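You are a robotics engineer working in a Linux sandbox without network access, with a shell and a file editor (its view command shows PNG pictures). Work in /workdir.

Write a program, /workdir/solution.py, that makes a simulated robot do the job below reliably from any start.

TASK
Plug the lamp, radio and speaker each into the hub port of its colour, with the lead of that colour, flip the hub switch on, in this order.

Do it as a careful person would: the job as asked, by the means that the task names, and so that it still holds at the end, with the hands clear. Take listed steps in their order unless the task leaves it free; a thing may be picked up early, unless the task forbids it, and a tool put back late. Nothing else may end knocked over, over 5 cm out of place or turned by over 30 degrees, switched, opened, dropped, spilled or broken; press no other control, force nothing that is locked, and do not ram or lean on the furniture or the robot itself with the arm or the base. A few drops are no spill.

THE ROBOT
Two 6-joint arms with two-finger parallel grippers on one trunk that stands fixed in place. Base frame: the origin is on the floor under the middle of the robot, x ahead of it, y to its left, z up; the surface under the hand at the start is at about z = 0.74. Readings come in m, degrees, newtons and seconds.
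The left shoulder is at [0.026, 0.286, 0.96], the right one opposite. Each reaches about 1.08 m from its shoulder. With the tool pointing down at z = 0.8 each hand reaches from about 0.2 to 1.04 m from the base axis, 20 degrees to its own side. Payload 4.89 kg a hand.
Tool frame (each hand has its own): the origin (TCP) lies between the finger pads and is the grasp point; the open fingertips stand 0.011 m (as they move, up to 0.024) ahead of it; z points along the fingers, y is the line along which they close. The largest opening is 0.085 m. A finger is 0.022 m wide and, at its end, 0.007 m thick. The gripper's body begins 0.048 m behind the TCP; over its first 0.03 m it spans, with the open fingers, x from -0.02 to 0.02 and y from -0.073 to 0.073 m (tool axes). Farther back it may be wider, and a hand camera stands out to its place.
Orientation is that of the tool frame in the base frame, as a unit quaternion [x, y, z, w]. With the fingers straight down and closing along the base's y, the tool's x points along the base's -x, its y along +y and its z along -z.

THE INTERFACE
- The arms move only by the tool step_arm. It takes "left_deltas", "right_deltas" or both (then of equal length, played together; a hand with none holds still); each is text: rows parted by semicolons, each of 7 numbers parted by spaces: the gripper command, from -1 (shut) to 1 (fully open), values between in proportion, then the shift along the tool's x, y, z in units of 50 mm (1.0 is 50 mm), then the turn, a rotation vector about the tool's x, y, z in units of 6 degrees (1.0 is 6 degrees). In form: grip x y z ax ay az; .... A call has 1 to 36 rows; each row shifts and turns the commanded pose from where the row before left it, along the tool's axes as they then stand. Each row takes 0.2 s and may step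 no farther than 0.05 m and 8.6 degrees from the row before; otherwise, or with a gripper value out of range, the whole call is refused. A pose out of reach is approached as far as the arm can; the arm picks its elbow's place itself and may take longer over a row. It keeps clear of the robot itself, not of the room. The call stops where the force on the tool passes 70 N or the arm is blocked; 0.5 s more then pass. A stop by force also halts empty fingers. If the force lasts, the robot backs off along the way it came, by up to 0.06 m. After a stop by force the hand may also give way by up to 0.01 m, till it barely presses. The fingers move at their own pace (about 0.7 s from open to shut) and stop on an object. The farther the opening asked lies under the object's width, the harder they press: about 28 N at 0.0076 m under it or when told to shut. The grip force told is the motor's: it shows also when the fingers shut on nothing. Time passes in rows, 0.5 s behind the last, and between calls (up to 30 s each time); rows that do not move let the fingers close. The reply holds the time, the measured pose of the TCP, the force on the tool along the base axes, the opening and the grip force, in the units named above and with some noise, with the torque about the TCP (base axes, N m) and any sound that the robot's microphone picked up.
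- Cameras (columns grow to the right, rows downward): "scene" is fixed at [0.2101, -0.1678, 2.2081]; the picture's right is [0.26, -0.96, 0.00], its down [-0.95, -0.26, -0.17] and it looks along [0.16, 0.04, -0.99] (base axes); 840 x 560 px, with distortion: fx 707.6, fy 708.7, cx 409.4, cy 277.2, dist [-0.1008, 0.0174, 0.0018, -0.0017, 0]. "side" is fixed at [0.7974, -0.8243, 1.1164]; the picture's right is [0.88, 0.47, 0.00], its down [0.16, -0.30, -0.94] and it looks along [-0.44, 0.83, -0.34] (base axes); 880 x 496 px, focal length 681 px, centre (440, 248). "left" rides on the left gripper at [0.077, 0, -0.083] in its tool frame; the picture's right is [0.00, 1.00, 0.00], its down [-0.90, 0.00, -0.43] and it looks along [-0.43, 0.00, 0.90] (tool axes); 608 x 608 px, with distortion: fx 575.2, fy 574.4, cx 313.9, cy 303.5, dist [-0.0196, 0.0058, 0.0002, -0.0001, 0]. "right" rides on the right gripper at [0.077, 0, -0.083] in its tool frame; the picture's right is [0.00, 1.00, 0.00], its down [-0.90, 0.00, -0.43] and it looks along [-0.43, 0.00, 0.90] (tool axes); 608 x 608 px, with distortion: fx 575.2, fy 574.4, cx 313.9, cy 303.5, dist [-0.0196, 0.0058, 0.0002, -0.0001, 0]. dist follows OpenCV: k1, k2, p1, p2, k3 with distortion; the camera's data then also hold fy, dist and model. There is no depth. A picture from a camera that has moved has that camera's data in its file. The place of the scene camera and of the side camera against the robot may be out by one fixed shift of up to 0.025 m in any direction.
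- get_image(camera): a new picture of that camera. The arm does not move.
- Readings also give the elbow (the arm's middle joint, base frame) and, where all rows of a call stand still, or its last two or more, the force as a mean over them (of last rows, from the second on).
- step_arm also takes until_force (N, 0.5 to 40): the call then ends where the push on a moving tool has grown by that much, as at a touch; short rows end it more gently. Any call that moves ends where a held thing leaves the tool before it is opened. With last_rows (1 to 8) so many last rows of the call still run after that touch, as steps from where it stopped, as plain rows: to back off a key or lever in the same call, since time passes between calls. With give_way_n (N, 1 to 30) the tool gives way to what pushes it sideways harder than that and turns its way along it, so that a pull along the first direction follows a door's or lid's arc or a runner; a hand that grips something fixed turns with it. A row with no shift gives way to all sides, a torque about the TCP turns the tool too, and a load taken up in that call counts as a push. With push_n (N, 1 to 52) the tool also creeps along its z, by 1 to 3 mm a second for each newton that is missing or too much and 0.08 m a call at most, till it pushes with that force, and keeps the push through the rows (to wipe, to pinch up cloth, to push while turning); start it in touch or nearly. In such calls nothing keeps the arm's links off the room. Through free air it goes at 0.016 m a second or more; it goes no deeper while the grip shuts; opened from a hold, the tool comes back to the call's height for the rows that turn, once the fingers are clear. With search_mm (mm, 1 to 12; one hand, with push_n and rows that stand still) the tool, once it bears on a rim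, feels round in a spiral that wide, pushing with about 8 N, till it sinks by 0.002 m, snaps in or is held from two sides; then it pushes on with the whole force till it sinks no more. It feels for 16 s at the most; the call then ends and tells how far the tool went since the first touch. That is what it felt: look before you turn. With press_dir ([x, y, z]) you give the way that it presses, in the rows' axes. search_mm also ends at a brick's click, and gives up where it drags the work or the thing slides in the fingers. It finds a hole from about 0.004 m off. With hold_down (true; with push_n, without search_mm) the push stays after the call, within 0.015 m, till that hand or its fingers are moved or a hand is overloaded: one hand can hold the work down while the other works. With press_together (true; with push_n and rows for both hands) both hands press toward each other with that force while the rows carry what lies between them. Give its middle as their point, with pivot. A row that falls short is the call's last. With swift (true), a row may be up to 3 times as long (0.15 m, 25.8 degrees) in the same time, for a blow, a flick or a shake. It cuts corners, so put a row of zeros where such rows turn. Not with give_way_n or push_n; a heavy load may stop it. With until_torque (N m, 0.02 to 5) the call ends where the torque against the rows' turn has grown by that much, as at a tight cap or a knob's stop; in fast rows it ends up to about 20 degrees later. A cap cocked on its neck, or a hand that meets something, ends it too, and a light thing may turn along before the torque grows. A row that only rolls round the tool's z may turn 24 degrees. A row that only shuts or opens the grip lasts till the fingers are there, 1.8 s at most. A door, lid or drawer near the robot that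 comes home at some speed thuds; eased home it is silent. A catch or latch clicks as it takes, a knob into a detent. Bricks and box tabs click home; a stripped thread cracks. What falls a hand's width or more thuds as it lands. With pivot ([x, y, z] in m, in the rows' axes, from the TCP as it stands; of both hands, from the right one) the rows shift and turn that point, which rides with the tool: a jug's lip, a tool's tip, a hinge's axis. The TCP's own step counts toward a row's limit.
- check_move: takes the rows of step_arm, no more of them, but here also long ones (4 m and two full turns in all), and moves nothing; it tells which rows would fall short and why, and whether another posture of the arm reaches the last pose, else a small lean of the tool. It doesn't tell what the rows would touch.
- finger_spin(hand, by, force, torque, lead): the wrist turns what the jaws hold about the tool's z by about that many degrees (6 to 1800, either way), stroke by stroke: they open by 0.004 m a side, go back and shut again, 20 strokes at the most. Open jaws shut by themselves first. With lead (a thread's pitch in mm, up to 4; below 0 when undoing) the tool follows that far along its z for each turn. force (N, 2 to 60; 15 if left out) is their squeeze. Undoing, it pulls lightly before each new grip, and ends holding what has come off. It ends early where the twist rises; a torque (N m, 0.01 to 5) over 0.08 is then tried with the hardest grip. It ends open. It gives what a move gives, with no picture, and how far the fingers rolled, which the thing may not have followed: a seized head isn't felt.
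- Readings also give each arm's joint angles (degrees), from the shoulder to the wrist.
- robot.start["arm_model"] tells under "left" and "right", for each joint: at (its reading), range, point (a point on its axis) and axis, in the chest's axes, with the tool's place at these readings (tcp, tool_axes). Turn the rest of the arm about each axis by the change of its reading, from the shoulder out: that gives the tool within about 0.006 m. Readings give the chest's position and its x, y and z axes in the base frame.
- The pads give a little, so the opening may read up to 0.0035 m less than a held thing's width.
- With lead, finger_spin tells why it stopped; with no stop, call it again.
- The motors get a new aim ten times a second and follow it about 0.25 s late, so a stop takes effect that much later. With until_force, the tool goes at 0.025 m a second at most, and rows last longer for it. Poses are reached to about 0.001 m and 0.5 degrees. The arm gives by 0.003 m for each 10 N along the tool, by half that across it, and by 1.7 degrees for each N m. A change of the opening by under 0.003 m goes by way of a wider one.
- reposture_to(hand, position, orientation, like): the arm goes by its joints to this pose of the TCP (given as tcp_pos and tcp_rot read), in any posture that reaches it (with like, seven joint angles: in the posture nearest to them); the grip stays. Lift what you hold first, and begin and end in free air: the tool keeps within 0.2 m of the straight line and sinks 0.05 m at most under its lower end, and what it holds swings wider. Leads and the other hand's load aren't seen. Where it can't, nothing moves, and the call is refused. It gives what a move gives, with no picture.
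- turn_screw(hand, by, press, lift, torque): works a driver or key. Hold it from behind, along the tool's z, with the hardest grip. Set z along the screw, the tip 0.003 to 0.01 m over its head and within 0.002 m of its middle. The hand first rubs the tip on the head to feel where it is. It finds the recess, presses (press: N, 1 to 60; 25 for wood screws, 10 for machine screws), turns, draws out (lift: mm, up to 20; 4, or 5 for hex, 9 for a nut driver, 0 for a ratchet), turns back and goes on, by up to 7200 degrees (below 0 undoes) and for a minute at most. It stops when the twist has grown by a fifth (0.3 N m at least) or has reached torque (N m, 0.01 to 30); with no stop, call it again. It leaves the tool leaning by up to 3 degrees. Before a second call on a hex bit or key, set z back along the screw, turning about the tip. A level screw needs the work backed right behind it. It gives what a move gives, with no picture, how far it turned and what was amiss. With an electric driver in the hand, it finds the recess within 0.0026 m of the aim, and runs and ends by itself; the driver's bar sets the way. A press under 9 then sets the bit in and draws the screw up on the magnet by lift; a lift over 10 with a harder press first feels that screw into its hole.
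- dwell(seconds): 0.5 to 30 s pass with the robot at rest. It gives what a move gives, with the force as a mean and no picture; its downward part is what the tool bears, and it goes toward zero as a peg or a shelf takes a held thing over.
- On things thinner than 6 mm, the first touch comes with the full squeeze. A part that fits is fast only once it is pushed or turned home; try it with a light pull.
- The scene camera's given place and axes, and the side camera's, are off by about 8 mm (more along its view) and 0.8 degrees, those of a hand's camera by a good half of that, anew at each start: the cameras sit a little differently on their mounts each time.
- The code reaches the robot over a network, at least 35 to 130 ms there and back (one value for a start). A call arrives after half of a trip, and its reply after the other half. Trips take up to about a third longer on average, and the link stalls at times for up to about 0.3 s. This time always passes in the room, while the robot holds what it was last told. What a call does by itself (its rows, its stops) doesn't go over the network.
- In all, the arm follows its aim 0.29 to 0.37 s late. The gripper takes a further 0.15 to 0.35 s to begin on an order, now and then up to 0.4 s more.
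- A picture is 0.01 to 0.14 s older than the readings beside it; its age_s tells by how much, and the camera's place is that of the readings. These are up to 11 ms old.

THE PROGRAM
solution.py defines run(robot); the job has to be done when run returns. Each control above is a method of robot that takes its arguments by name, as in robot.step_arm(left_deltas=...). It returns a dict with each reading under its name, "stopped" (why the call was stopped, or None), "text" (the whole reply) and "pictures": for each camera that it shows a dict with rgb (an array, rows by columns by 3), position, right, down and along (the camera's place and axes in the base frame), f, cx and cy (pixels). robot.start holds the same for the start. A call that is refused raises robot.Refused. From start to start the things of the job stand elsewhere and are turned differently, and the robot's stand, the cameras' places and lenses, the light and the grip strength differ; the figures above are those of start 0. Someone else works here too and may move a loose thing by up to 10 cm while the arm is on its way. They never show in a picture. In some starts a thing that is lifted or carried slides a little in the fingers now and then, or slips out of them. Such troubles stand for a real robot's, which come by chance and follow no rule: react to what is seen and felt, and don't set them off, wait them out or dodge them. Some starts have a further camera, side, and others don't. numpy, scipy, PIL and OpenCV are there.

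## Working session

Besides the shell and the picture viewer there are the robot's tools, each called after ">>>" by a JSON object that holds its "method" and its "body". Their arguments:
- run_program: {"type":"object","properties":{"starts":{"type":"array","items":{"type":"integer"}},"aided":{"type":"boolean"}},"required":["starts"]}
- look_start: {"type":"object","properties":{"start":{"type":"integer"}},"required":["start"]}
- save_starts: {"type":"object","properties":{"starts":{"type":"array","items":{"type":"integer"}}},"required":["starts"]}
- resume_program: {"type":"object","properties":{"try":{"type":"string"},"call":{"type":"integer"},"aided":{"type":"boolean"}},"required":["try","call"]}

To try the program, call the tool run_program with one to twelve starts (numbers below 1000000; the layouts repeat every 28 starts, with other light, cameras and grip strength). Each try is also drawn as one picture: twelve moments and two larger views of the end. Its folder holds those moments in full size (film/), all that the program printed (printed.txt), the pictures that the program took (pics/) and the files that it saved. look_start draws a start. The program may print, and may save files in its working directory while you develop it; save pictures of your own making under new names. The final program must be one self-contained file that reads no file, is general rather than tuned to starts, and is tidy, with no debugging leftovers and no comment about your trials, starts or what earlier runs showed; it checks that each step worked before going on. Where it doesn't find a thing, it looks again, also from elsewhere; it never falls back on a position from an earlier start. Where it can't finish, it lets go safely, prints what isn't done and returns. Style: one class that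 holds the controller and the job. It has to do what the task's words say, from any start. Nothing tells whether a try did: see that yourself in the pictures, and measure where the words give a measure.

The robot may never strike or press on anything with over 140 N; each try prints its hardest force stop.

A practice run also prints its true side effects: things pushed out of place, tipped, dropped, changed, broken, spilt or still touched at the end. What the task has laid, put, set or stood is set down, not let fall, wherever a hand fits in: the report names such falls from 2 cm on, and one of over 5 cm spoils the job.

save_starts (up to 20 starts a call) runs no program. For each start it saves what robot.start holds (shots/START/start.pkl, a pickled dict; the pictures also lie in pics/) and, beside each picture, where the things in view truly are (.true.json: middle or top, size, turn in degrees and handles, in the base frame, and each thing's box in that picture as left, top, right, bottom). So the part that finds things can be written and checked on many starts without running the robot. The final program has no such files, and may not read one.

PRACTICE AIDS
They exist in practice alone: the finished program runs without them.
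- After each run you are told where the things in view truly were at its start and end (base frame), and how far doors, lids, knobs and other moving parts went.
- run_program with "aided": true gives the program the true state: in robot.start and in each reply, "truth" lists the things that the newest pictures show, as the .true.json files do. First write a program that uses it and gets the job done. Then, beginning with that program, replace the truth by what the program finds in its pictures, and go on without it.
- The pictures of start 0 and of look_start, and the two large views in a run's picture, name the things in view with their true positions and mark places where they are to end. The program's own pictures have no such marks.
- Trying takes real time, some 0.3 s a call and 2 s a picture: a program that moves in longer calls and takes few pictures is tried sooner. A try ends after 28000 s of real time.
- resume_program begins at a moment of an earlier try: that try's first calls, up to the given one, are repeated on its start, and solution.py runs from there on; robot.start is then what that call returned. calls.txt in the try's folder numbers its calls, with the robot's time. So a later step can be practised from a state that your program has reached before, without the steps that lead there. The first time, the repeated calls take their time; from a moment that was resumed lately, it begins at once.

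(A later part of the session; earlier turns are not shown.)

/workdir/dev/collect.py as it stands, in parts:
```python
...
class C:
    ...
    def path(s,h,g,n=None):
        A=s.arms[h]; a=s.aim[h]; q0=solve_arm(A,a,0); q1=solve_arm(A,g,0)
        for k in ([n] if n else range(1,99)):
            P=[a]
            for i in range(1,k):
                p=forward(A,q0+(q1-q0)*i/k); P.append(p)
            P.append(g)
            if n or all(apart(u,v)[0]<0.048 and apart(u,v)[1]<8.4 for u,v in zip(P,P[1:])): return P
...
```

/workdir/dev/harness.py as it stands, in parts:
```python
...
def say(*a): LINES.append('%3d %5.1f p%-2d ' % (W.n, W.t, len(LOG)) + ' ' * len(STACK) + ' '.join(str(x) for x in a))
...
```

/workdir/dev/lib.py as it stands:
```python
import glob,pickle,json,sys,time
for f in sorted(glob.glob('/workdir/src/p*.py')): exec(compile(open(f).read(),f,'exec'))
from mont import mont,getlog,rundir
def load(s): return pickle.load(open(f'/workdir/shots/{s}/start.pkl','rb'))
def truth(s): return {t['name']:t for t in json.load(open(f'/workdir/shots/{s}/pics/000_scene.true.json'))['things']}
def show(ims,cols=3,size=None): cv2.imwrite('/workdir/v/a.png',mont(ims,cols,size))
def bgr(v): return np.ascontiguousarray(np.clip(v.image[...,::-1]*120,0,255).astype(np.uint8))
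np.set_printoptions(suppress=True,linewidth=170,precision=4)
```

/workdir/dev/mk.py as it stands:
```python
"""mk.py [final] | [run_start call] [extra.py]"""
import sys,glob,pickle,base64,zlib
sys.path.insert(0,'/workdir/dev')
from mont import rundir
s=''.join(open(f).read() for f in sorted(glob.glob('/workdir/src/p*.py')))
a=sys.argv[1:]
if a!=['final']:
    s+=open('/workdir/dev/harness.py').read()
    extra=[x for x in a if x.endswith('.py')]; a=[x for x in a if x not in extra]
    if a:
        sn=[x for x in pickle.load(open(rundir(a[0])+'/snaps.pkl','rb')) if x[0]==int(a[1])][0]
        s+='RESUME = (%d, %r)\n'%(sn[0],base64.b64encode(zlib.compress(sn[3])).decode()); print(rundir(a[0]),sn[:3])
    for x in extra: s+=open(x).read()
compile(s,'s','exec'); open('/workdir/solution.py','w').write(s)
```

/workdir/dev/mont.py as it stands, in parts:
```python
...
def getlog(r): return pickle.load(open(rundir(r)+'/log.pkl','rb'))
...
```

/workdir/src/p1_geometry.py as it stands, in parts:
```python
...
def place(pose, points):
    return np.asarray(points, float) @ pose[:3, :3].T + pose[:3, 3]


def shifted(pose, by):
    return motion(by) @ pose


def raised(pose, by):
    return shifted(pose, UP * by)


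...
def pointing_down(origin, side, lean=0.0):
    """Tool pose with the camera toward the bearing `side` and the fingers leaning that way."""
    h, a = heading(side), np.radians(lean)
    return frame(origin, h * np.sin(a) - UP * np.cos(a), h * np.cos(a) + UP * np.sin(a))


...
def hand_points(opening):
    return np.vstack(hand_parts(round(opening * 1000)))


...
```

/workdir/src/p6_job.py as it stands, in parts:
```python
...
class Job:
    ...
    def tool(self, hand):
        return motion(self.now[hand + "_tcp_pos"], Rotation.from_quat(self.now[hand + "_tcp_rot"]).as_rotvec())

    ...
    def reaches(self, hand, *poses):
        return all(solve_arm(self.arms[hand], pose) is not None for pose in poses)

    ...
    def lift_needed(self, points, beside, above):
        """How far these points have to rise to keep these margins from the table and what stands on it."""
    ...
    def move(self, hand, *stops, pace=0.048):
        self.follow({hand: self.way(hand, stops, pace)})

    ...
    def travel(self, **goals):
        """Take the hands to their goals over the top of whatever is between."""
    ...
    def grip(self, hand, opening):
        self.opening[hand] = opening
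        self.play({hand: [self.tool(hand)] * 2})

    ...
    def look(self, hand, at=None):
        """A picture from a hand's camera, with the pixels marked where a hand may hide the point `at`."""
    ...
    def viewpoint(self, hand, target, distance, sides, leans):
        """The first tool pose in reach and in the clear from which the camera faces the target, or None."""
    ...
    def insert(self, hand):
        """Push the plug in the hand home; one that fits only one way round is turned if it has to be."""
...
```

View /workdir/runs/013_start0/film.png

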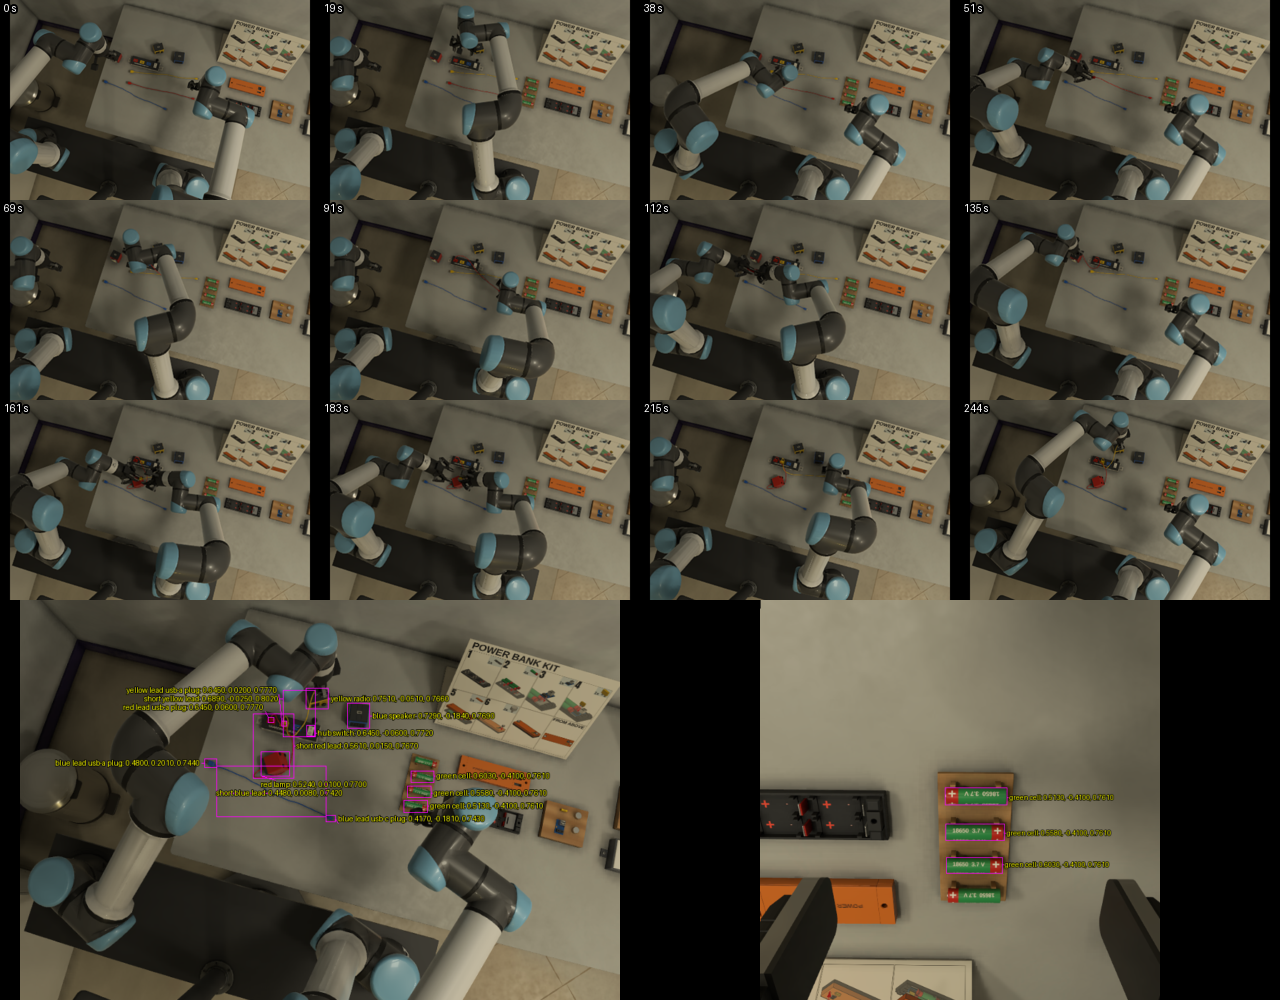

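```bash
cd /workdir && ls runs/013_start0/film; sed -n 78,95p runs/013_start0/calls.txt | cut -c1-260; python3 dev/see.py 13_0:22:26,42,43 3 500
```

```text
00_0s.png
01_19s.png
02_38s.png
03_51s.png
04_69s.png
05_91s.png
06_112s.png
07_135s.png
08_161s.png
09_183s.png
10_215s.png
11_244s.png
78 114.7 s get_image
79 119.0 s step_arm
80 122.8 s step_arm
81 122.8 s get_image
82 124.3 s step_arm
83 125.2 s step_arm
84 126.0 s step_arm
85 127.1 s step_arm
86 134.6 s step_arm
87 136.0 s step_arm
88 137.5 s step_arm
89 138.8 s step_arm
90 141.1 s step_arm
91 141.1 s get_image
92 144.8 s step_arm
93 144.8 s get_image
94 146.4 s step_arm
95 146.4 s get_imageTraceback (most recent call last):
  File "/workdir/dev/see.py", line 27, in <module>
    p=L[i]; v=view_of(p); t=f"{r} {i%len(L)} {p['cam'][0]} {p['tag']}"
      ~^^^
IndexError: list index out of range
```

```bash
cd /workdir && python3 dev/see.py 13_0:22:26,41,42 3 500
```

```text
(no output)
```

View /workdir/v/a.png

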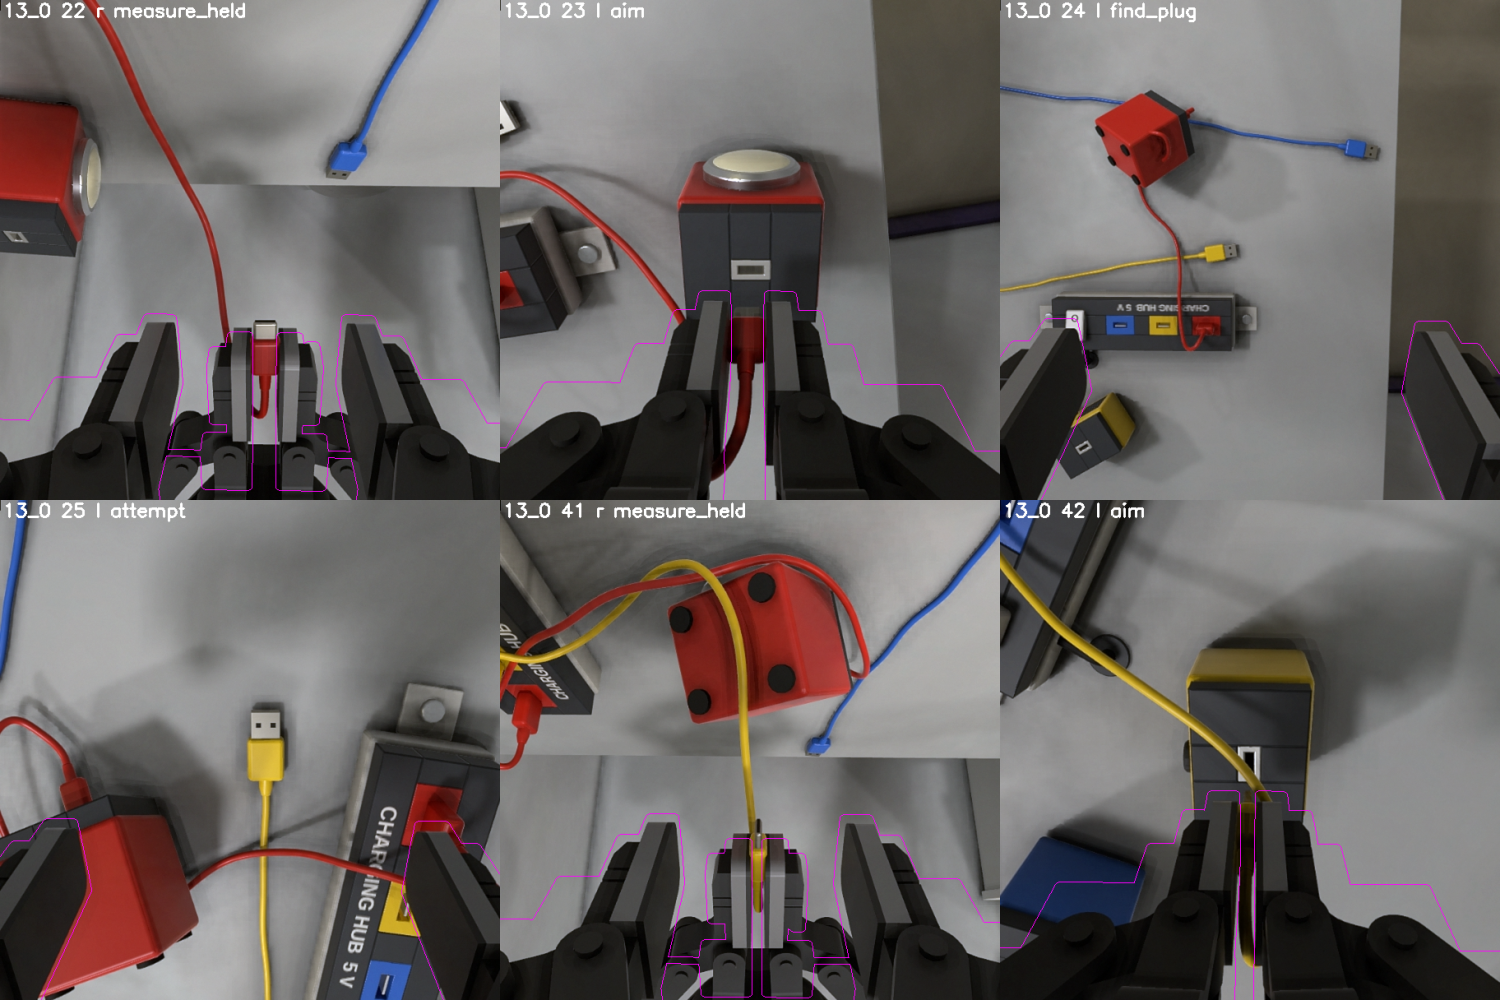

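View /workdir/runs/013_start0/film/07_135s.png

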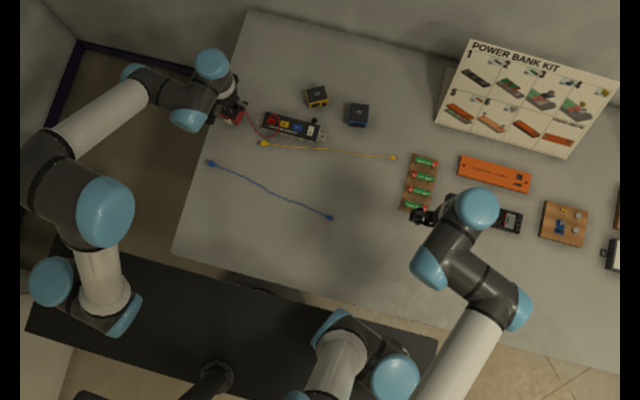

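```bash
cd /workdir && cat dev/lib.py dev/mont.py | head -80; cat > /tmp/a.py <<'E'
import sys; sys.path.insert(0,'/workdir/dev')
from lib import *
for r in ('12_14','13_13'):
  L=getlog(r); last={}
  for i,p in enumerate(L):
    for n,t in p['truth'].items():
        if n.startswith('short'):
            s=(np.round(t['centre'],3).tolist(),np.round(t['size'],3).tolist())
            if p['tag'] in('find_plug','attempt','','run','switch_on') and (n not in last or np.abs(np.array(last[n])-s).max()>0.01): print(r,i,p['tag'],n,*s,'top %.3f'%(t['centre'][2]+t['size'][2]/2)); last[n]=s
print(t)
E
python3 /tmp/a.py; ls runs/012_start14/film runs/012_start14/pics | head -40
```

```text
import glob,pickle,json,sys,time
for f in sorted(glob.glob('/workdir/src/p*.py')): exec(compile(open(f).read(),f,'exec'))
from mont import mont,getlog,rundir
def load(s): return pickle.load(open(f'/workdir/shots/{s}/start.pkl','rb'))
def truth(s): return {t['name']:t for t in json.load(open(f'/workdir/shots/{s}/pics/000_scene.true.json'))['things']}
def show(ims,cols=3,size=None): cv2.imwrite('/workdir/v/a.png',mont(ims,cols,size))
def bgr(v): return np.ascontiguousarray(np.clip(v.image[...,::-1]*120,0,255).astype(np.uint8))
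np.set_printoptions(suppress=True,linewidth=170,precision=4)
import sys,pickle,cv2,numpy as np,glob
def mont(ims,cols=3,size=None):
    if size: ims=[cv2.resize(i,(int(i.shape[1]*size/i.shape[0]),size),interpolation=cv2.INTER_AREA) for i in ims]
    H=max(i.shape[0] for i in ims);W=max(i.shape[1] for i in ims)
    ims=[np.pad(i,((0,H-i.shape[0]),(0,W-i.shape[1]),(0,0))) for i in ims]
    while len(ims)%cols: ims.append(ims[0]*0)
    return np.vstack([np.hstack(ims[i:i+cols]) for i in range(0,len(ims),cols)])
def rundir(r):
    a=str(r).split('_'); return sorted(glob.glob(f'/workdir/runs/{int(a[0]):03d}_start'+(a[1] if len(a)>1 else '*')))[0]
def getlog(r): return pickle.load(open(rundir(r)+'/log.pkl','rb'))
if __name__=='__main__':
    ims=[]
    for r in sys.argv[1].split(','):
        L=getlog(r)
        for i in eval(sys.argv[2]) if sys.argv[2]!='all' else range(len(L)):
            im=L[i]['rgb'][:,:,::-1].copy(); cv2.putText(im,f"{i} {L[i]['cam']} {L[i]['tag']}",(5,25),0,0.8,(0,255,255),2); ims.append(im)
    cv2.imwrite('/workdir/v/a.png',mont(ims,int(sys.argv[3]) if len(sys.argv)>3 else 3,int(sys.argv[4]) if len(sys.argv)>4 else None))
runs/012_start14/film:
00_0s.png
01_25s.png
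02_44s.png
03_67s.png
04_87s.png
05_112s.png
06_138s.png
07_172s.png
08_203s.png
09_257s.png
10_304s.png
11_357s.png

runs/012_start14/pics:
000_left.json
000_left.png
000_right.json
000_right.png
000_scene.json
000_scene.png
000_side.json
000_side.png
002_left.json
002_left.png
005_left.json
005_left.png
007_left.json
007_left.png
010_left.json
010_left.png
014_right.json
014_right.png
016_right.json
016_right.png
019_right.json
019_right.png
021_right.json
021_right.png
025_left.jsonTraceback (most recent call last):
  File "/tmp/a.py", line 8, in <module>
    s=(np.round(t['centre'],3).tolist(),np.round(t['size'],3).tolist())
                                                 ~^^^^^^^^
KeyError: 'size'
```

```bash
cd /workdir && cat > /tmp/a.py <<'E'
import sys; sys.path.insert(0,'/workdir/dev')
from lib import *
L=getlog('12_14')
for n,t in L[-1]['truth'].items(): print(n,t)
print([(i,p['tag'][:6]) for i,p in enumerate(L)])
E
python3 /tmp/a.py | cut -c1-1500; python3 dev/see.py 12_14:-8:0 4 400
```

```text
short red lead {'name': 'short red lead', 'centre': [0.674, 0.099, 0.792], 'corners': [[0.642, 0.055, 0.801], [0.65, 0.047, 0.81], [0.738, 0.084, 0.831], [0.655, 0.147, 0.766]], 'top_z': 0.839}
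red lead usb-a plug {'name': 'red lead usb-a plug', 'centre': [0.645, 0.06, 0.777], 'size': [0.016, 0.008, 0.036], 'yaw': -91.0, 'tilt': 0, 'foot_top_z': [0.759, 0.795]}
red lead usb-c plug {'name': 'red lead usb-c plug', 'centre': [0.724, 0.08, 0.808], 'size': [0.011, 0.006, 0.029], 'yaw': -57.0, 'tilt': 1, 'foot_top_z': [0.793, 0.822]}
short yellow lead {'name': 'short yellow lead', 'centre': [0.702, -0.065, 0.786], 'corners': [[0.645, 0.02, 0.799], [0.696, -0.115, 0.786], [0.751, -0.135, 0.82], [0.658, 0.017, 0.816]], 'top_z': 0.832}
yellow lead usb-a plug {'name': 'yellow lead usb-a plug', 'centre': [0.645, 0.02, 0.777], 'size': [0.016, 0.008, 0.036], 'yaw': -90.0, 'tilt': 0, 'foot_top_z': [0.759, 0.795]}
yellow lead usb-c plug {'name': 'yellow lead usb-c plug', 'centre': [0.743, -0.116, 0.799], 'size': [0.011, 0.006, 0.029], 'yaw': -124.0, 'tilt': 1, 'foot_top_z': [0.785, 0.814]}
short blue lead {'name': 'short blue lead', 'centre': [0.695, -0.144, 0.799], 'corners': [[0.645, -0.02, 0.795], [0.728, -0.25, 0.833], [0.74, -0.232, 0.82], [0.652, -0.02, 0.815]], 'top_z': 0.847}
blue lead usb-a plug {'name': 'blue lead usb-a plug', 'centre': [0.645, -0.02, 0.777], 'size': [0.016, 0.008, 0.036], 'yaw': -90.0, 'tilt': 0, 'foot_top_z': [0.759, 0.795]}
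blue lead usb-c plug {'name': 'blue lead usb-c plug', 'centre': [0.74, -0.232, 0.806], 'size': [0.011, 0.006, 0.029], 'yaw': 116.0, 'tilt': 1, 'foot_top_z': [0.791, 0.82]}
hub switch {'name': 'hub switch', 'centre': [0.645, -0.06, 0.772], 'moves': 'turns', 'axis': [0.0, 1.0, 0.0], 'pivot': [0.645, -0.06, 0.771], 'now': -12.0, 'shut_open': [-12.0, 12.0]}
blue speaker {'name': 'blue speaker', 'centre': [0.741, -0.232, 0.769], 'size': [0.056, 0.056, 0.058], 'yaw': -64.0, 'tilt': 0, 'foot_top_z': [0.74, 0.798]}
yellow radio {'name': 'yellow radio', 'centre': [0.741, -0.114, 0.766], 'size': [0.058, 0.05, 0.052], 'yaw': -124.0, 'tilt': 0, 'foot_top_z': [0.74, 0.792]}
green cell {'name': 'green cell', 'centre': [0.558, -0.41, 0.761], 'size': [0.065, 0.018, 0.018], 'yaw': 90.0, 'tilt': 3, 'foot_top_z': [0.751, 0.77]}
cell rest {'name': 'cell rest', 'centre': [0.58, -0.41, 0.75], 'size': [0.084, 0.176, 0.021], 'yaw': -90.0, 'tilt': 0, 'foot_top_z': [0.74, 0.761]}
[(0, 'calibr'), (1, 'calibr'), (2, 'calibr'), (3, 'calibr'), (4, 'calibr'), (5, 'calibr'), (6, 'calibr'), (7, 'calibr'), (8, 'find_p'), (9, 'pick'), (10, 'pick'), (11, 'hand_o'), (12, 'hand_o'), (13, 'hand_o'), (14, 'hand_o'), (15, 'insert'), (16, 'insert'), (17, 'find_p'), (18, 'pick'), (19, 'pick'), (20, 'hand_o'), (21, 'hand_o'), (22, 'hand_o'), (23, 'hand_o'), (24, 'insert'), (25, 'insert'), (26, 'find_p'), (27, 'pick'), (28, 'pick'), (29, 'hand_o'), (30, 'hand_o'), (31, 'hand_o'), (32, 'hand_o'), (33, 'insert'), (34, 'insert'), (35, 'find_p'), (36, 'pick'), (37, 'pick'), (38, 'hand_o'), (39, 'hand_o'), (40, 'hand_o'), (41, 'hand_o'), (42, 'insert'), (43, 'insert'), (44, 'find_p'), (45, 'pick'), (46, 'pick'), (47, 'hand_o'), (48, 'hand_o'), (49, 'hand_o'), (50, 'hand_o'), (51, 'insert'), (52, 'insert'), (53, 'find_p'),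 (54, 'find_p'), (55, 'pick'), (56, 'pick'), (57, 'hand_o'), (58, 'hand_o'), (59, 'hand_o'), (60, 'hand_o'), (61, 'insert'), (62, 'insert')]
```

```bash
cd /workdir && python3 dev/see.py 12_14:25,26,43,44,53,61 3 500
```

```text
(no output)
```

View /workdir/v/a.png

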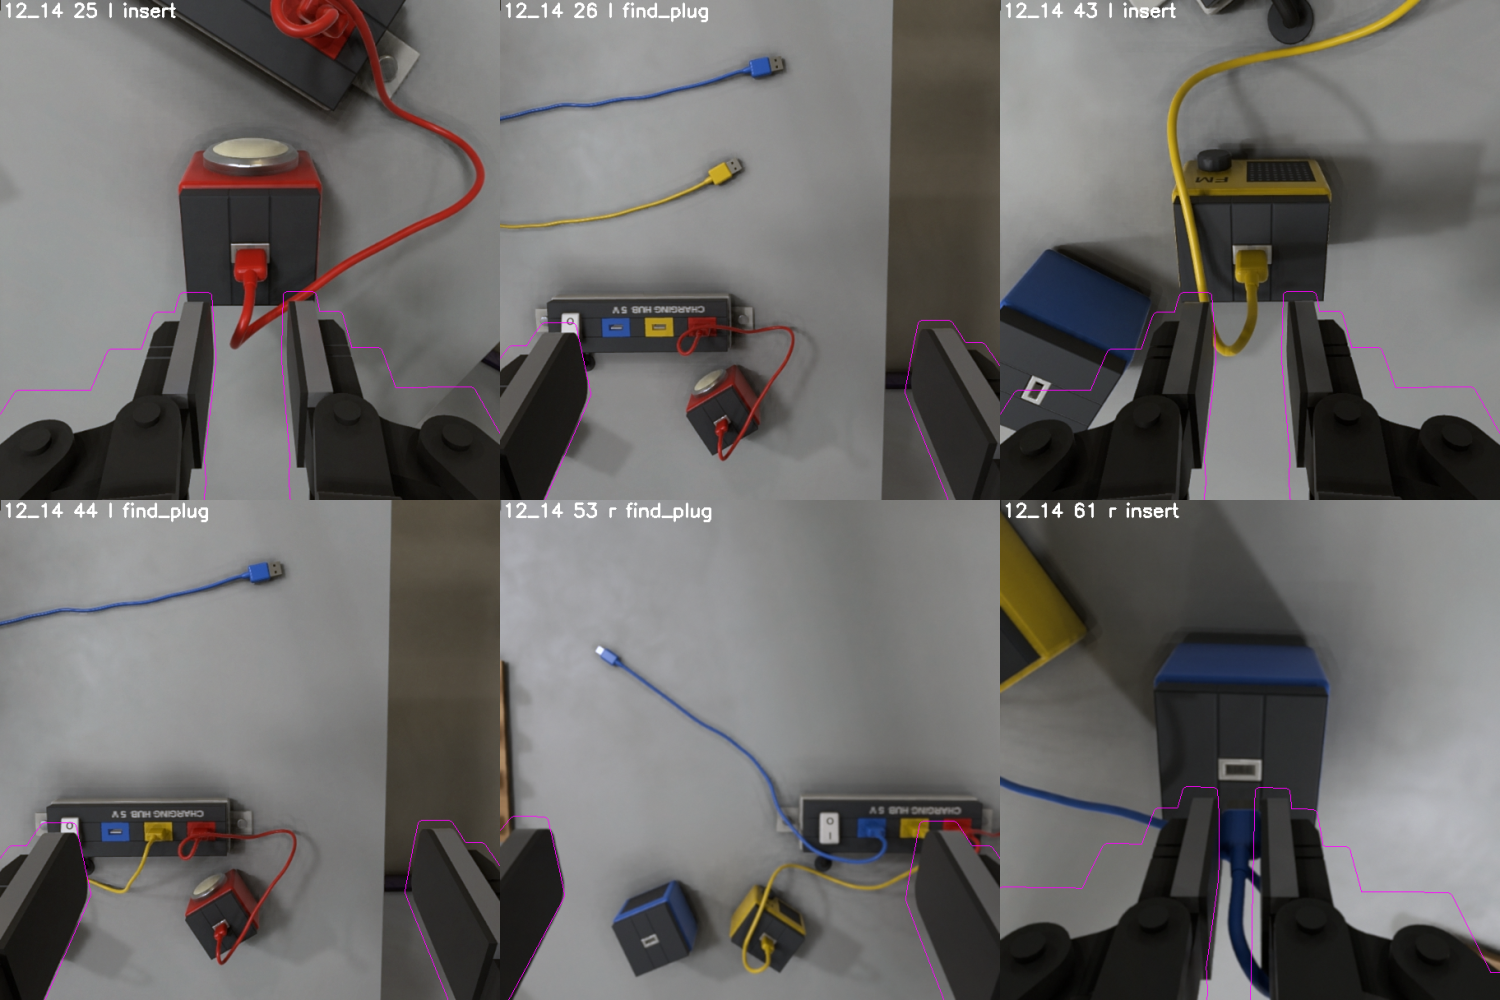

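```bash
cd /workdir && cat > dev/tr.sh <<'E'
#!/bin/bash
# tr.sh run_start [from to]
d=$(ls -d /workdir/runs/$(printf %03d ${1%_*})_start${1#*_})
sed -n "${2:-1},${3:-\$}p" $d/trace.txt | grep -v -E 'held_pixel|= find_plug|clear_socket|find_device| find_plug |^  File|^    [a-z~]|^ +[~^]+$' | sed -e 's/the force on the tool changed by as much as was asked.*got/touch/' | cut -c1-150
E
chmod +x dev/tr.sh; dev/tr.sh 13_4; echo; dev/tr.sh 13_19 | head -30
```

```text
  0   0.0 p0  calibrate
 17  29.2 p8   calib <744.9 69.9 769.7 z0/90.0 x-0> 0.38 8
 17  29.2 p8  attempt red A
 20  38.2 p9    = plug_in_view [A <725.4 237.3 743.6 z75/-0.3 x160> 0.9874 0.7397]
 22  42.4 p10  = plug_in_view [A <725.6 238.8 743.6 z75/-0.7 x140> 0.9906 0.7397]
 22  42.4 p10  = clear_grip [<728.8 250.3 764.6 z0/-90.0 x75> 0.0120]
 22  42.4 p10  pick left red A [A <725.6 238.8 743.6 z75/-0.7 x140> 0.9906 0.7397] view
 31  53.1 p11   shut left 12.1 25.9 <728.9 250.7 764.9 z83/-89.7 x75>
 31  53.1 p11  hand_over left [0.745, 0.11, 0.77]
 36  60.2 p13    truth [ 0.6  0.2 -0.1] tilt 0
 36  60.2 p13   = measure_held None <-12.6 0.0 21.0 z-0/0.2 x0>
 42  67.7 p13   shut right 15.5 25.5 <623.6 68.3 870.3 z89/-45.5 x90>
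 46  70.3 p15    truth [ 0.7  0.3 -0. ] tilt 0
 46  70.3 p15   = measure_held None <-0.4 0.0 28.5 z-180/88.5 x0>
 47  76.2 p15  insert right
 47  76.2 p15   aim right -1
 49  79.6 p16    truth [-0.2  0.2  0.5] tilt 4
 54  87.4 p16   ! 20 3  3 (right hand): sank heard: snap [0.0, -1.0, 1.0]
 57  91.8 p16 attempt red C
 59  94.3 p17   = plug_in_view [C <627.2 -146.1 745.1 z-109/0.1 x-19> 0.9562 0.7397]
 61  97.8 p18  = plug_in_view [C <628.4 -143.2 742.5 z-104/-0.3 x172> 0.9821 0.7397]
 61  97.8 p18  = clear_grip None
 61  97.8 p18  relay red C view [0.63, -0.139, 0.745] <628.4 -143.2 742.5 z-104/-0.3 x172>
 69 108.0 p18   shut right 6.0 24.7 <630.0 -135.5 764.3 z142/-89.5 x-104>
 69 108.0 p18  X relay the fingers did not shut on it
 69 108.0 p18 recover
 72 114.1 p18 attempt red C
 74 116.9 p19   = plug_in_view [C <628.9 -146.6 745.1 z-113/0.1 x-23> 0.9700 0.7397]
 76 120.2 p20  = plug_in_view [C <628.6 -143.2 745.1 z-113/0.8 x-23> 0.9536 0.7397]
 76 120.2 p20  = clear_grip None
 76 120.2 p20  relay red C view [0.632, -0.139, 0.745] <628.6 -143.2 745.1 z-113/0.8 x-23>
 84 130.8 p20   shut right 6.0 24.5 <630.4 -136.3 766.3 z124/-89.9 x-113>
 84 130.8 p20   set_down right
 90 139.8 p20 attempt red C
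 92 142.0 p21   = plug_in_view None
 94 144.6 p22   = plug_in_view [C <596.0 -24.6 745.0 z-138/-0.4 x-48> 0.9312 0.7397]
 96 147.5 p23  = plug_in_view [C <595.6 -21.4 745.0 z-138/-0.5 x-48> 0.9594 0.7397]
 96 147.5 p23  = clear_grip [<586.7 -29.5 764.7 z0/-90.0 x-138> 0.0025]
 96 147.5 p23  pick right red C [C <595.6 -21.4 745.0 z-138/-0.5 x-48> 0.9594 0.7397] view
103 156.8 p24   shut right 2.6 20.2 <587.3 -29.2 764.6 z-114/-89.7 x-138>
103 156.8 p24  hand_over right [0.789, 0.111, 0.785]
105 159.2 p24   !  3 (right hand): the held thing left the tool [-0.0, -1.0, -0.0]
105 159.2 p24  X hand_over a move was stopped: stopped in row 3 (right hand): the held thing left the tool; the commanded pose is now the measured one
105 159.2 p24 recover
108 165.3 p24 attempt red C
110 168.1 p25   = plug_in_view None
112 170.5 p26   = plug_in_view [C <586.7 -23.3 745.0 z-141/-0.2 x-51> 0.9259 0.7397]
114 173.7 p27  = plug_in_view [C <586.0 -19.4 744.9 z-141/-0.9 x-51> 0.9595 0.7397]
114 173.7 p27  = clear_grip [<576.7 -27.0 764.6 z0/-90.0 x-141> 0.0025]
114 173.7 p27  pick right red C [C <586.0 -19.4 744.9 z-141/-0.9 x-51> 0.9595 0.7397] view
121 183.2 p28   shut right 2.4 20.4 <576.9 -26.5 765.4 z-25/-89.8 x-141>
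121 183.2 p28  hand_over right [0.789, 0.111, 0.785]
123 185.7 p28   !  3 (right hand): the held thing left the tool [1.0, -1.0, -0.0]
123 185.7 p28  X hand_over a move was stopped: stopped in row 3 (right hand): the held thing left the tool; the commanded pose is now the measured one
123 185.7 p28 recover
126 191.8 p28 attempt red C
128 194.6 p29   = plug_in_view [C <733.3 94.1 775.1 z22/-0.1 x112> 0.9241 0.7697]
131 203.2 p30  = plug_in_view None
131 203.2 p30 X attempt the plug is not where it was
131 203.2 p30 recover
132 208.4 p30 attempt red C
134 211.2 p31   = plug_in_view [C <731.7 93.3 775.1 z22/-0.0 x112> 0.8720 0.7697]
136 214.2 p32   = plug_in_view [C <577.4 -16.4 745.0 z-147/-0.3 x-57> 0.9308 0.7397]
138 217.5 p33  = plug_in_view [C <577.2 -12.6 744.9 z-147/-1.0 x-57> 0.9559 0.7397]
138 217.5 p33  = clear_grip [<567.2 -19.2 764.6 z0/-90.0 x-147> 0.0025]
138 217.5 p33  pick right red C [C <577.2 -12.6 744.9 z-147/-1.0 x-57> 0.9559 0.7397] view
145 227.1 p34   shut right 2.4 20.5 <566.7 -19.9 764.1 z-145/-89.6 x-147>
145 227.1 p34  hand_over right [0.789, 0.111, 0.785]
150 234.9 p36    truth [ 0.2  1.6 -0.6] tilt 1
150 234.9 p36   = measure_held None <-12.7 0.0 19.0 z0/1.1 x-90>
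155 241.4 p36   shut left 5.6 25.3 <624.2 153.3 869.4 z-90/-46.1 x-90>
159 244.1 p38    truth [-0.3  1.8 -1.1] tilt 6
159 244.1 p38   = measure_held None <2.2 0.0 28.0 z180/87.5 x-90>
160 249.5 p38  insert left
160 249.5 p38   aim left -1
162 251.9 p39    truth [-0.3 -0.8 -0.1] tilt 9
162 251.9 p39   X aim the socket is not where it was
162 251.9 p39 recover
163 253.3 p39  set_down left
Traceback (most recent call last):
RuntimeError: the socket is not where it was

During handling of the above exception, another exception occurred:

Traceback (most recent call last):
KeyError: 'red'

163 253.3 p39   real 506 s

  0   0.0 p0  calibrate
 17  28.7 p8   calib <744.9 170.0 769.6 z0/90.0 x0> 0.37 8
 17  28.7 p8  attempt red A
 20  35.8 p9    = plug_in_view [A <723.5 350.5 743.5 z82/-0.3 x167> 0.9857 0.7396]
 22  39.9 p10  = plug_in_view [A <722.9 350.7 743.6 z83/0.3 x-170> 0.9744 0.7396]
 22  39.9 p10  relay red A view [0.722, 0.342, 0.744] <722.9 350.7 743.6 z83/0.3 x-170>
 30  50.2 p10   shut left 15.4 41.2 <722.0 341.4 764.3 z-93/-89.8 x83>
 30  50.2 p10   set_down left
 34  57.4 p10    ! 3  2 (left hand): touch [0.0, 1.0, 0.0]
 36  60.3 p10 attempt red A
 38  62.5 p11   = plug_in_view [A <649.9 278.1 743.6 z157/-0.1 x-117> 0.9653 0.7396]
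 40  65.2 p12  = plug_in_view [A <649.9 278.7 743.6 z156/-0.6 x-131> 0.9518 0.7396]
 40  65.2 p12  relay red A view [0.658, 0.275, 0.744] <649.9 278.7 743.6 z156/-0.6 x-131>
 48  75.4 p12   shut left 15.5 41.2 <658.4 274.8 764.4 z-159/-89.6 x156>
 48  75.4 p12   set_down left
 54  83.8 p12 attempt red A
 56  86.0 p13   = plug_in_view [A <652.4 277.3 743.6 z157/-0.1 x-116> 0.9596 0.7396]
 58  88.6 p14  = plug_in_view [A <652.6 277.5 743.7 z157/-0.7 x-141> 0.9279 0.7396]
 58  88.6 p14  relay red A view [0.661, 0.274, 0.744] <652.6 277.5 743.7 z157/-0.7 x-141>
 65  98.0 p14   shut left 15.5 40.9 <660.6 273.6 764.3 z78/-89.9 x157>
 65  98.0 p14   set_down left
 71 106.1 p14 attempt red A
 73 108.2 p15   = plug_in_view [A <651.6 276.4 743.6 z156/-0.0 x-116> 0.9503 0.7396]
 75 110.8 p16  = plug_in_view [A <651.8 276.1 743.6 z156/-0.1 x-124> 0.9316 0.7396]
 75 110.8 p16  relay red A view [0.66, 0.273, 0.744] <651.8 276.1 743.6 z156/-0.1 x-124>
 81 119.2 p16   shut left 15.7 41.1 <660.9 272.3 765.1 z97/-89.6 x156>
 81 119.2 p16   set_down left
 85 124.7 p16    ! 3  1 (left hand): touch [0.0, 0.0, 0.0]
 87 127.7 p16 attempt red A
 89 129.8 p17   = plug_in_view [A <652.7 277.5 743.5 z158/-0.2 x-126> 0.9619 0.7396]
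```

```bash
cd /workdir && cat > dev/x_hook.py <<'E'
def DEV(job):
    job.opening['left'] = 0.0
    t = job.tool('left')
    view = job.viewpoint('right', place(t, (0, 0, -0.03)), 0.25, [90, 70, 50], (-40,)) 
    for side, lean in ((90, 80), (70, 80), (90, 70), (90, 60)):
        pose = pointing_down(np.zeros(3), side, lean)
        pose = shifted(pose, place(t, (0.0, 0, -0.05)) - place(pose @ job.mounts['right'], (0, 0, 0.26)))
        say(side, lean, job.reaches('right', pose), job.lift_needed(place(pose, hand_points(0.085)), 0.02, 0.02))
        if job.reaches('right', pose) and job.lift_needed(place(pose, hand_points(0.085)), 0.02, 0.02) <= 0: break
    job.travel(right=pose)
    def both():
        job.look('right'); job.look('left'); W.dwell(seconds=0.5); say(W.last['left_contact_force'])
    both()
    job.grip('left', 0.023); both()
    job.move('left', raised(t, 0.05), pace=0.015); both()
    job.opening['left'] = 0.04
    job.move('left', raised(t, 0.08), pace=0.015); both()
    job.grip('left', 0.085); both()
    job.move('left', raised(t, 0.12), pace=0.015); both()
E
python3 dev/mk.py 13_0 53 dev/x_hook.py
```

```text
/workdir/runs/013_start0 (53, 'attempt', '[red C]')
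```

>>> {"method": "resume_program", "body": {"try": "013_start0", "call": 86}}

```text
start 0: the program ran to its end; ended at 152 s after 24 calls; force stops 0; side effects: ch red c is still touched; ch red is still touched; picture: runs/014_start0/film.png
truly, at the start (base frame, m): short red lead middle [0.514, -0.132, 0.742]; red lead usb-a plug middle [0.509, 0.063, 0.744], turned -179.0 degrees; red lead usb-c plug middle [0.518, -0.324, 0.743], turned 1.0 degrees; short yellow lead middle [0.61, -0.125, 0.742]; yellow lead usb-a plug middle [0.58, 0.069, 0.744], turned -171.0 degrees; yellow lead usb-c plug middle [0.64, -0.314, 0.743], turned 9.0 degrees; short blue lead middle [0.448, 0.008, 0.742]; blue lead usb-a plug middle [0.48, 0.201, 0.744], turned 171.0 degrees; blue lead usb-c plug middle [0.417, -0.181, 0.743], turned -9.0 degrees; hub switch middle [0.645, -0.06, 0.772], turned to -12.0 degrees (shut -12.0, open 12.0); green cell middle [0.513, -0.41, 0.761], turned -90.0 degrees; green cell middle [0.558, -0.41, 0.761], turned 90.0 degrees; green cell middle [0.603, -0.41, 0.761], turned 90.0 degrees; red lamp middle [0.636, 0.179, 0.77], turned -100.0 degrees; cell rest middle [0.58, -0.41, 0.75], turned -90.0 degrees; green cell middle [0.648, -0.41, 0.761], turned -90.0 degrees
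truly, at the end (base frame, m): short red lead middle [0.637, 0.092, 0.86]; red lead usb-a plug middle [0.645, 0.06, 0.777], turned -90.0 degrees; red lead usb-c plug middle [0.64, 0.142, 0.934], turned -101.0 degrees; short yellow lead middle [0.61, -0.125, 0.742]; yellow lead usb-a plug middle [0.58, 0.069, 0.744], turned -171.0 degrees; yellow lead usb-c plug middle [0.64, -0.314, 0.743], turned 9.0 degrees; short blue lead middle [0.448, 0.008, 0.742]; blue lead usb-a plug middle [0.48, 0.201, 0.744], turned 171.0 degrees; blue lead usb-c plug middle [0.417, -0.181, 0.743], turned -9.0 degrees; hub switch middle [0.645, -0.06, 0.772], turned to -12.0 degrees (shut -12.0, open 12.0); red lamp middle [0.638, 0.143, 0.897], turned -101.0 degrees; yellow radio middle [0.751, -0.051, 0.766], turned -59.0 degrees; blue speaker middle [0.729, -0.184, 0.769], turned -81.0 degrees
truly, parts that move: hub switch turns from -12 (shut) to 12 (open) degrees: -12 at the start, -12 to -12 on the way, -12 at the end
```

```bash
cd /workdir && dev/tr.sh 14_0; python3 dev/see.py 14_0:0,2,4,6,8,10,1,3,5,7,9,11 6 330
```

```text
 53   0.0 p0  90 80 False -0.09024394667829985
 53   0.0 p0  70 80 True -0.10081478624098221
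 57 137.3 p2  [0.3, 0.0, 0.2]
 61 140.3 p4  [0.0, 0.8, -0.7]
 65 143.2 p6  [0.0, -0.3, -1.5]
 69 146.3 p8  [0.0, 0.6, -1.9]
 73 149.6 p10 [0.3, 0.1, -1.1]
 77 152.3 p12 [0.1, 0.0, -1.4]
 77 152.3 p12 real 268 s
```

View /workdir/v/a.png

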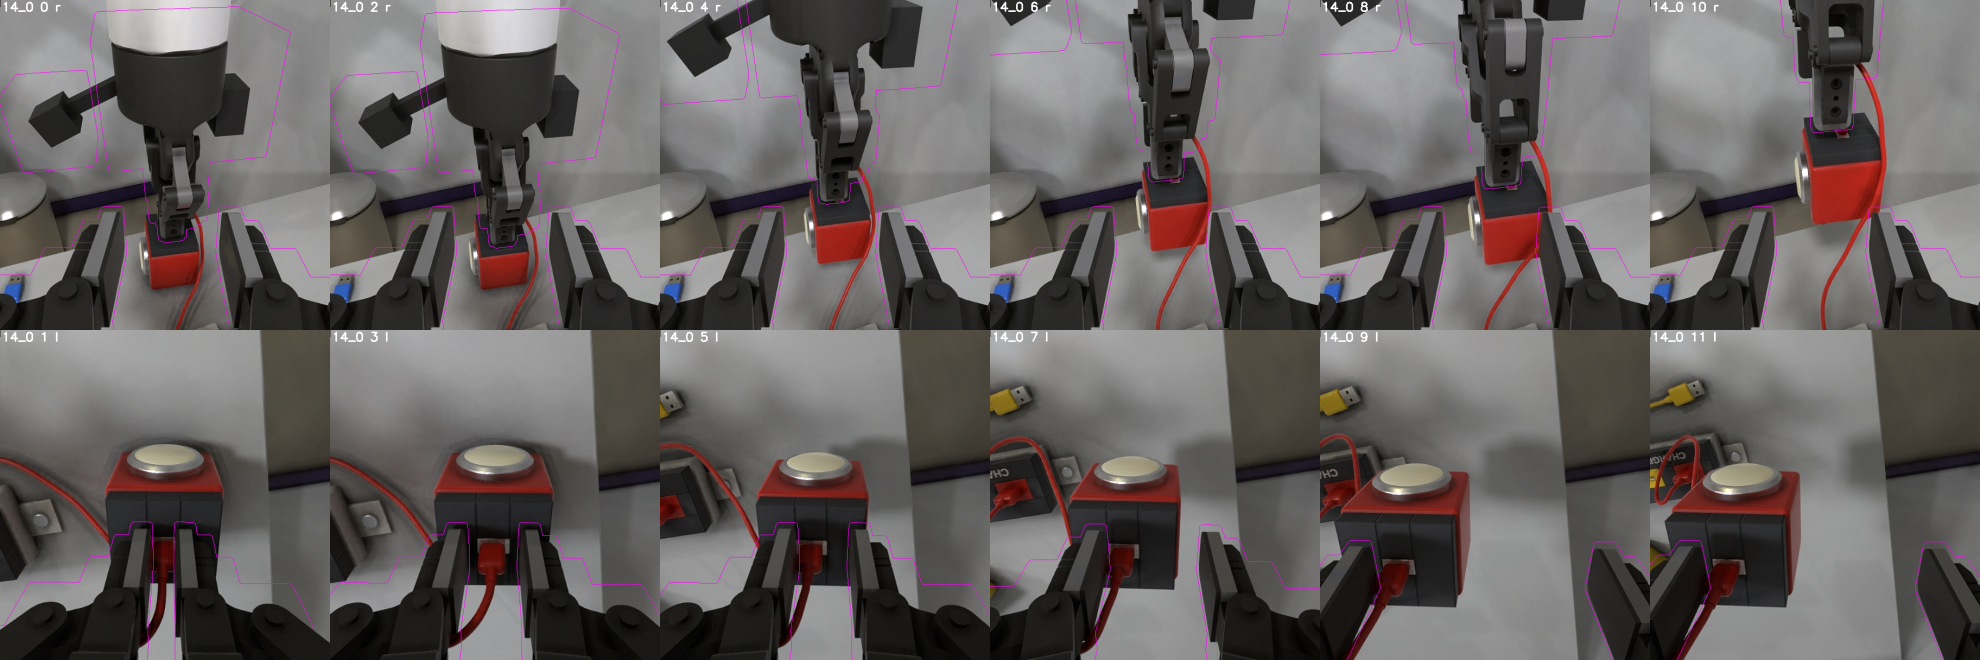

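```bash
cd /workdir && nproc && python3 dev/see.py 13_4:17,19,22,23,26,28,38+13_13:-1 4 450; cat runs/013_start4/printed.txt | head
```

```text
2
red USB-C plug: the fingers did not shut on it
red USB-C plug: a move was stopped: stopped in row 3 (right hand): the held thing left the tool; the commanded pose is now the measured one
red USB-C plug: a move was stopped: stopped in row 3 (right hand): the held thing left the tool; the commanded pose is now the measured one
red USB-C plug: the plug is not where it was
red USB-C plug: the socket is not where it was
ended by KeyError('red')
```

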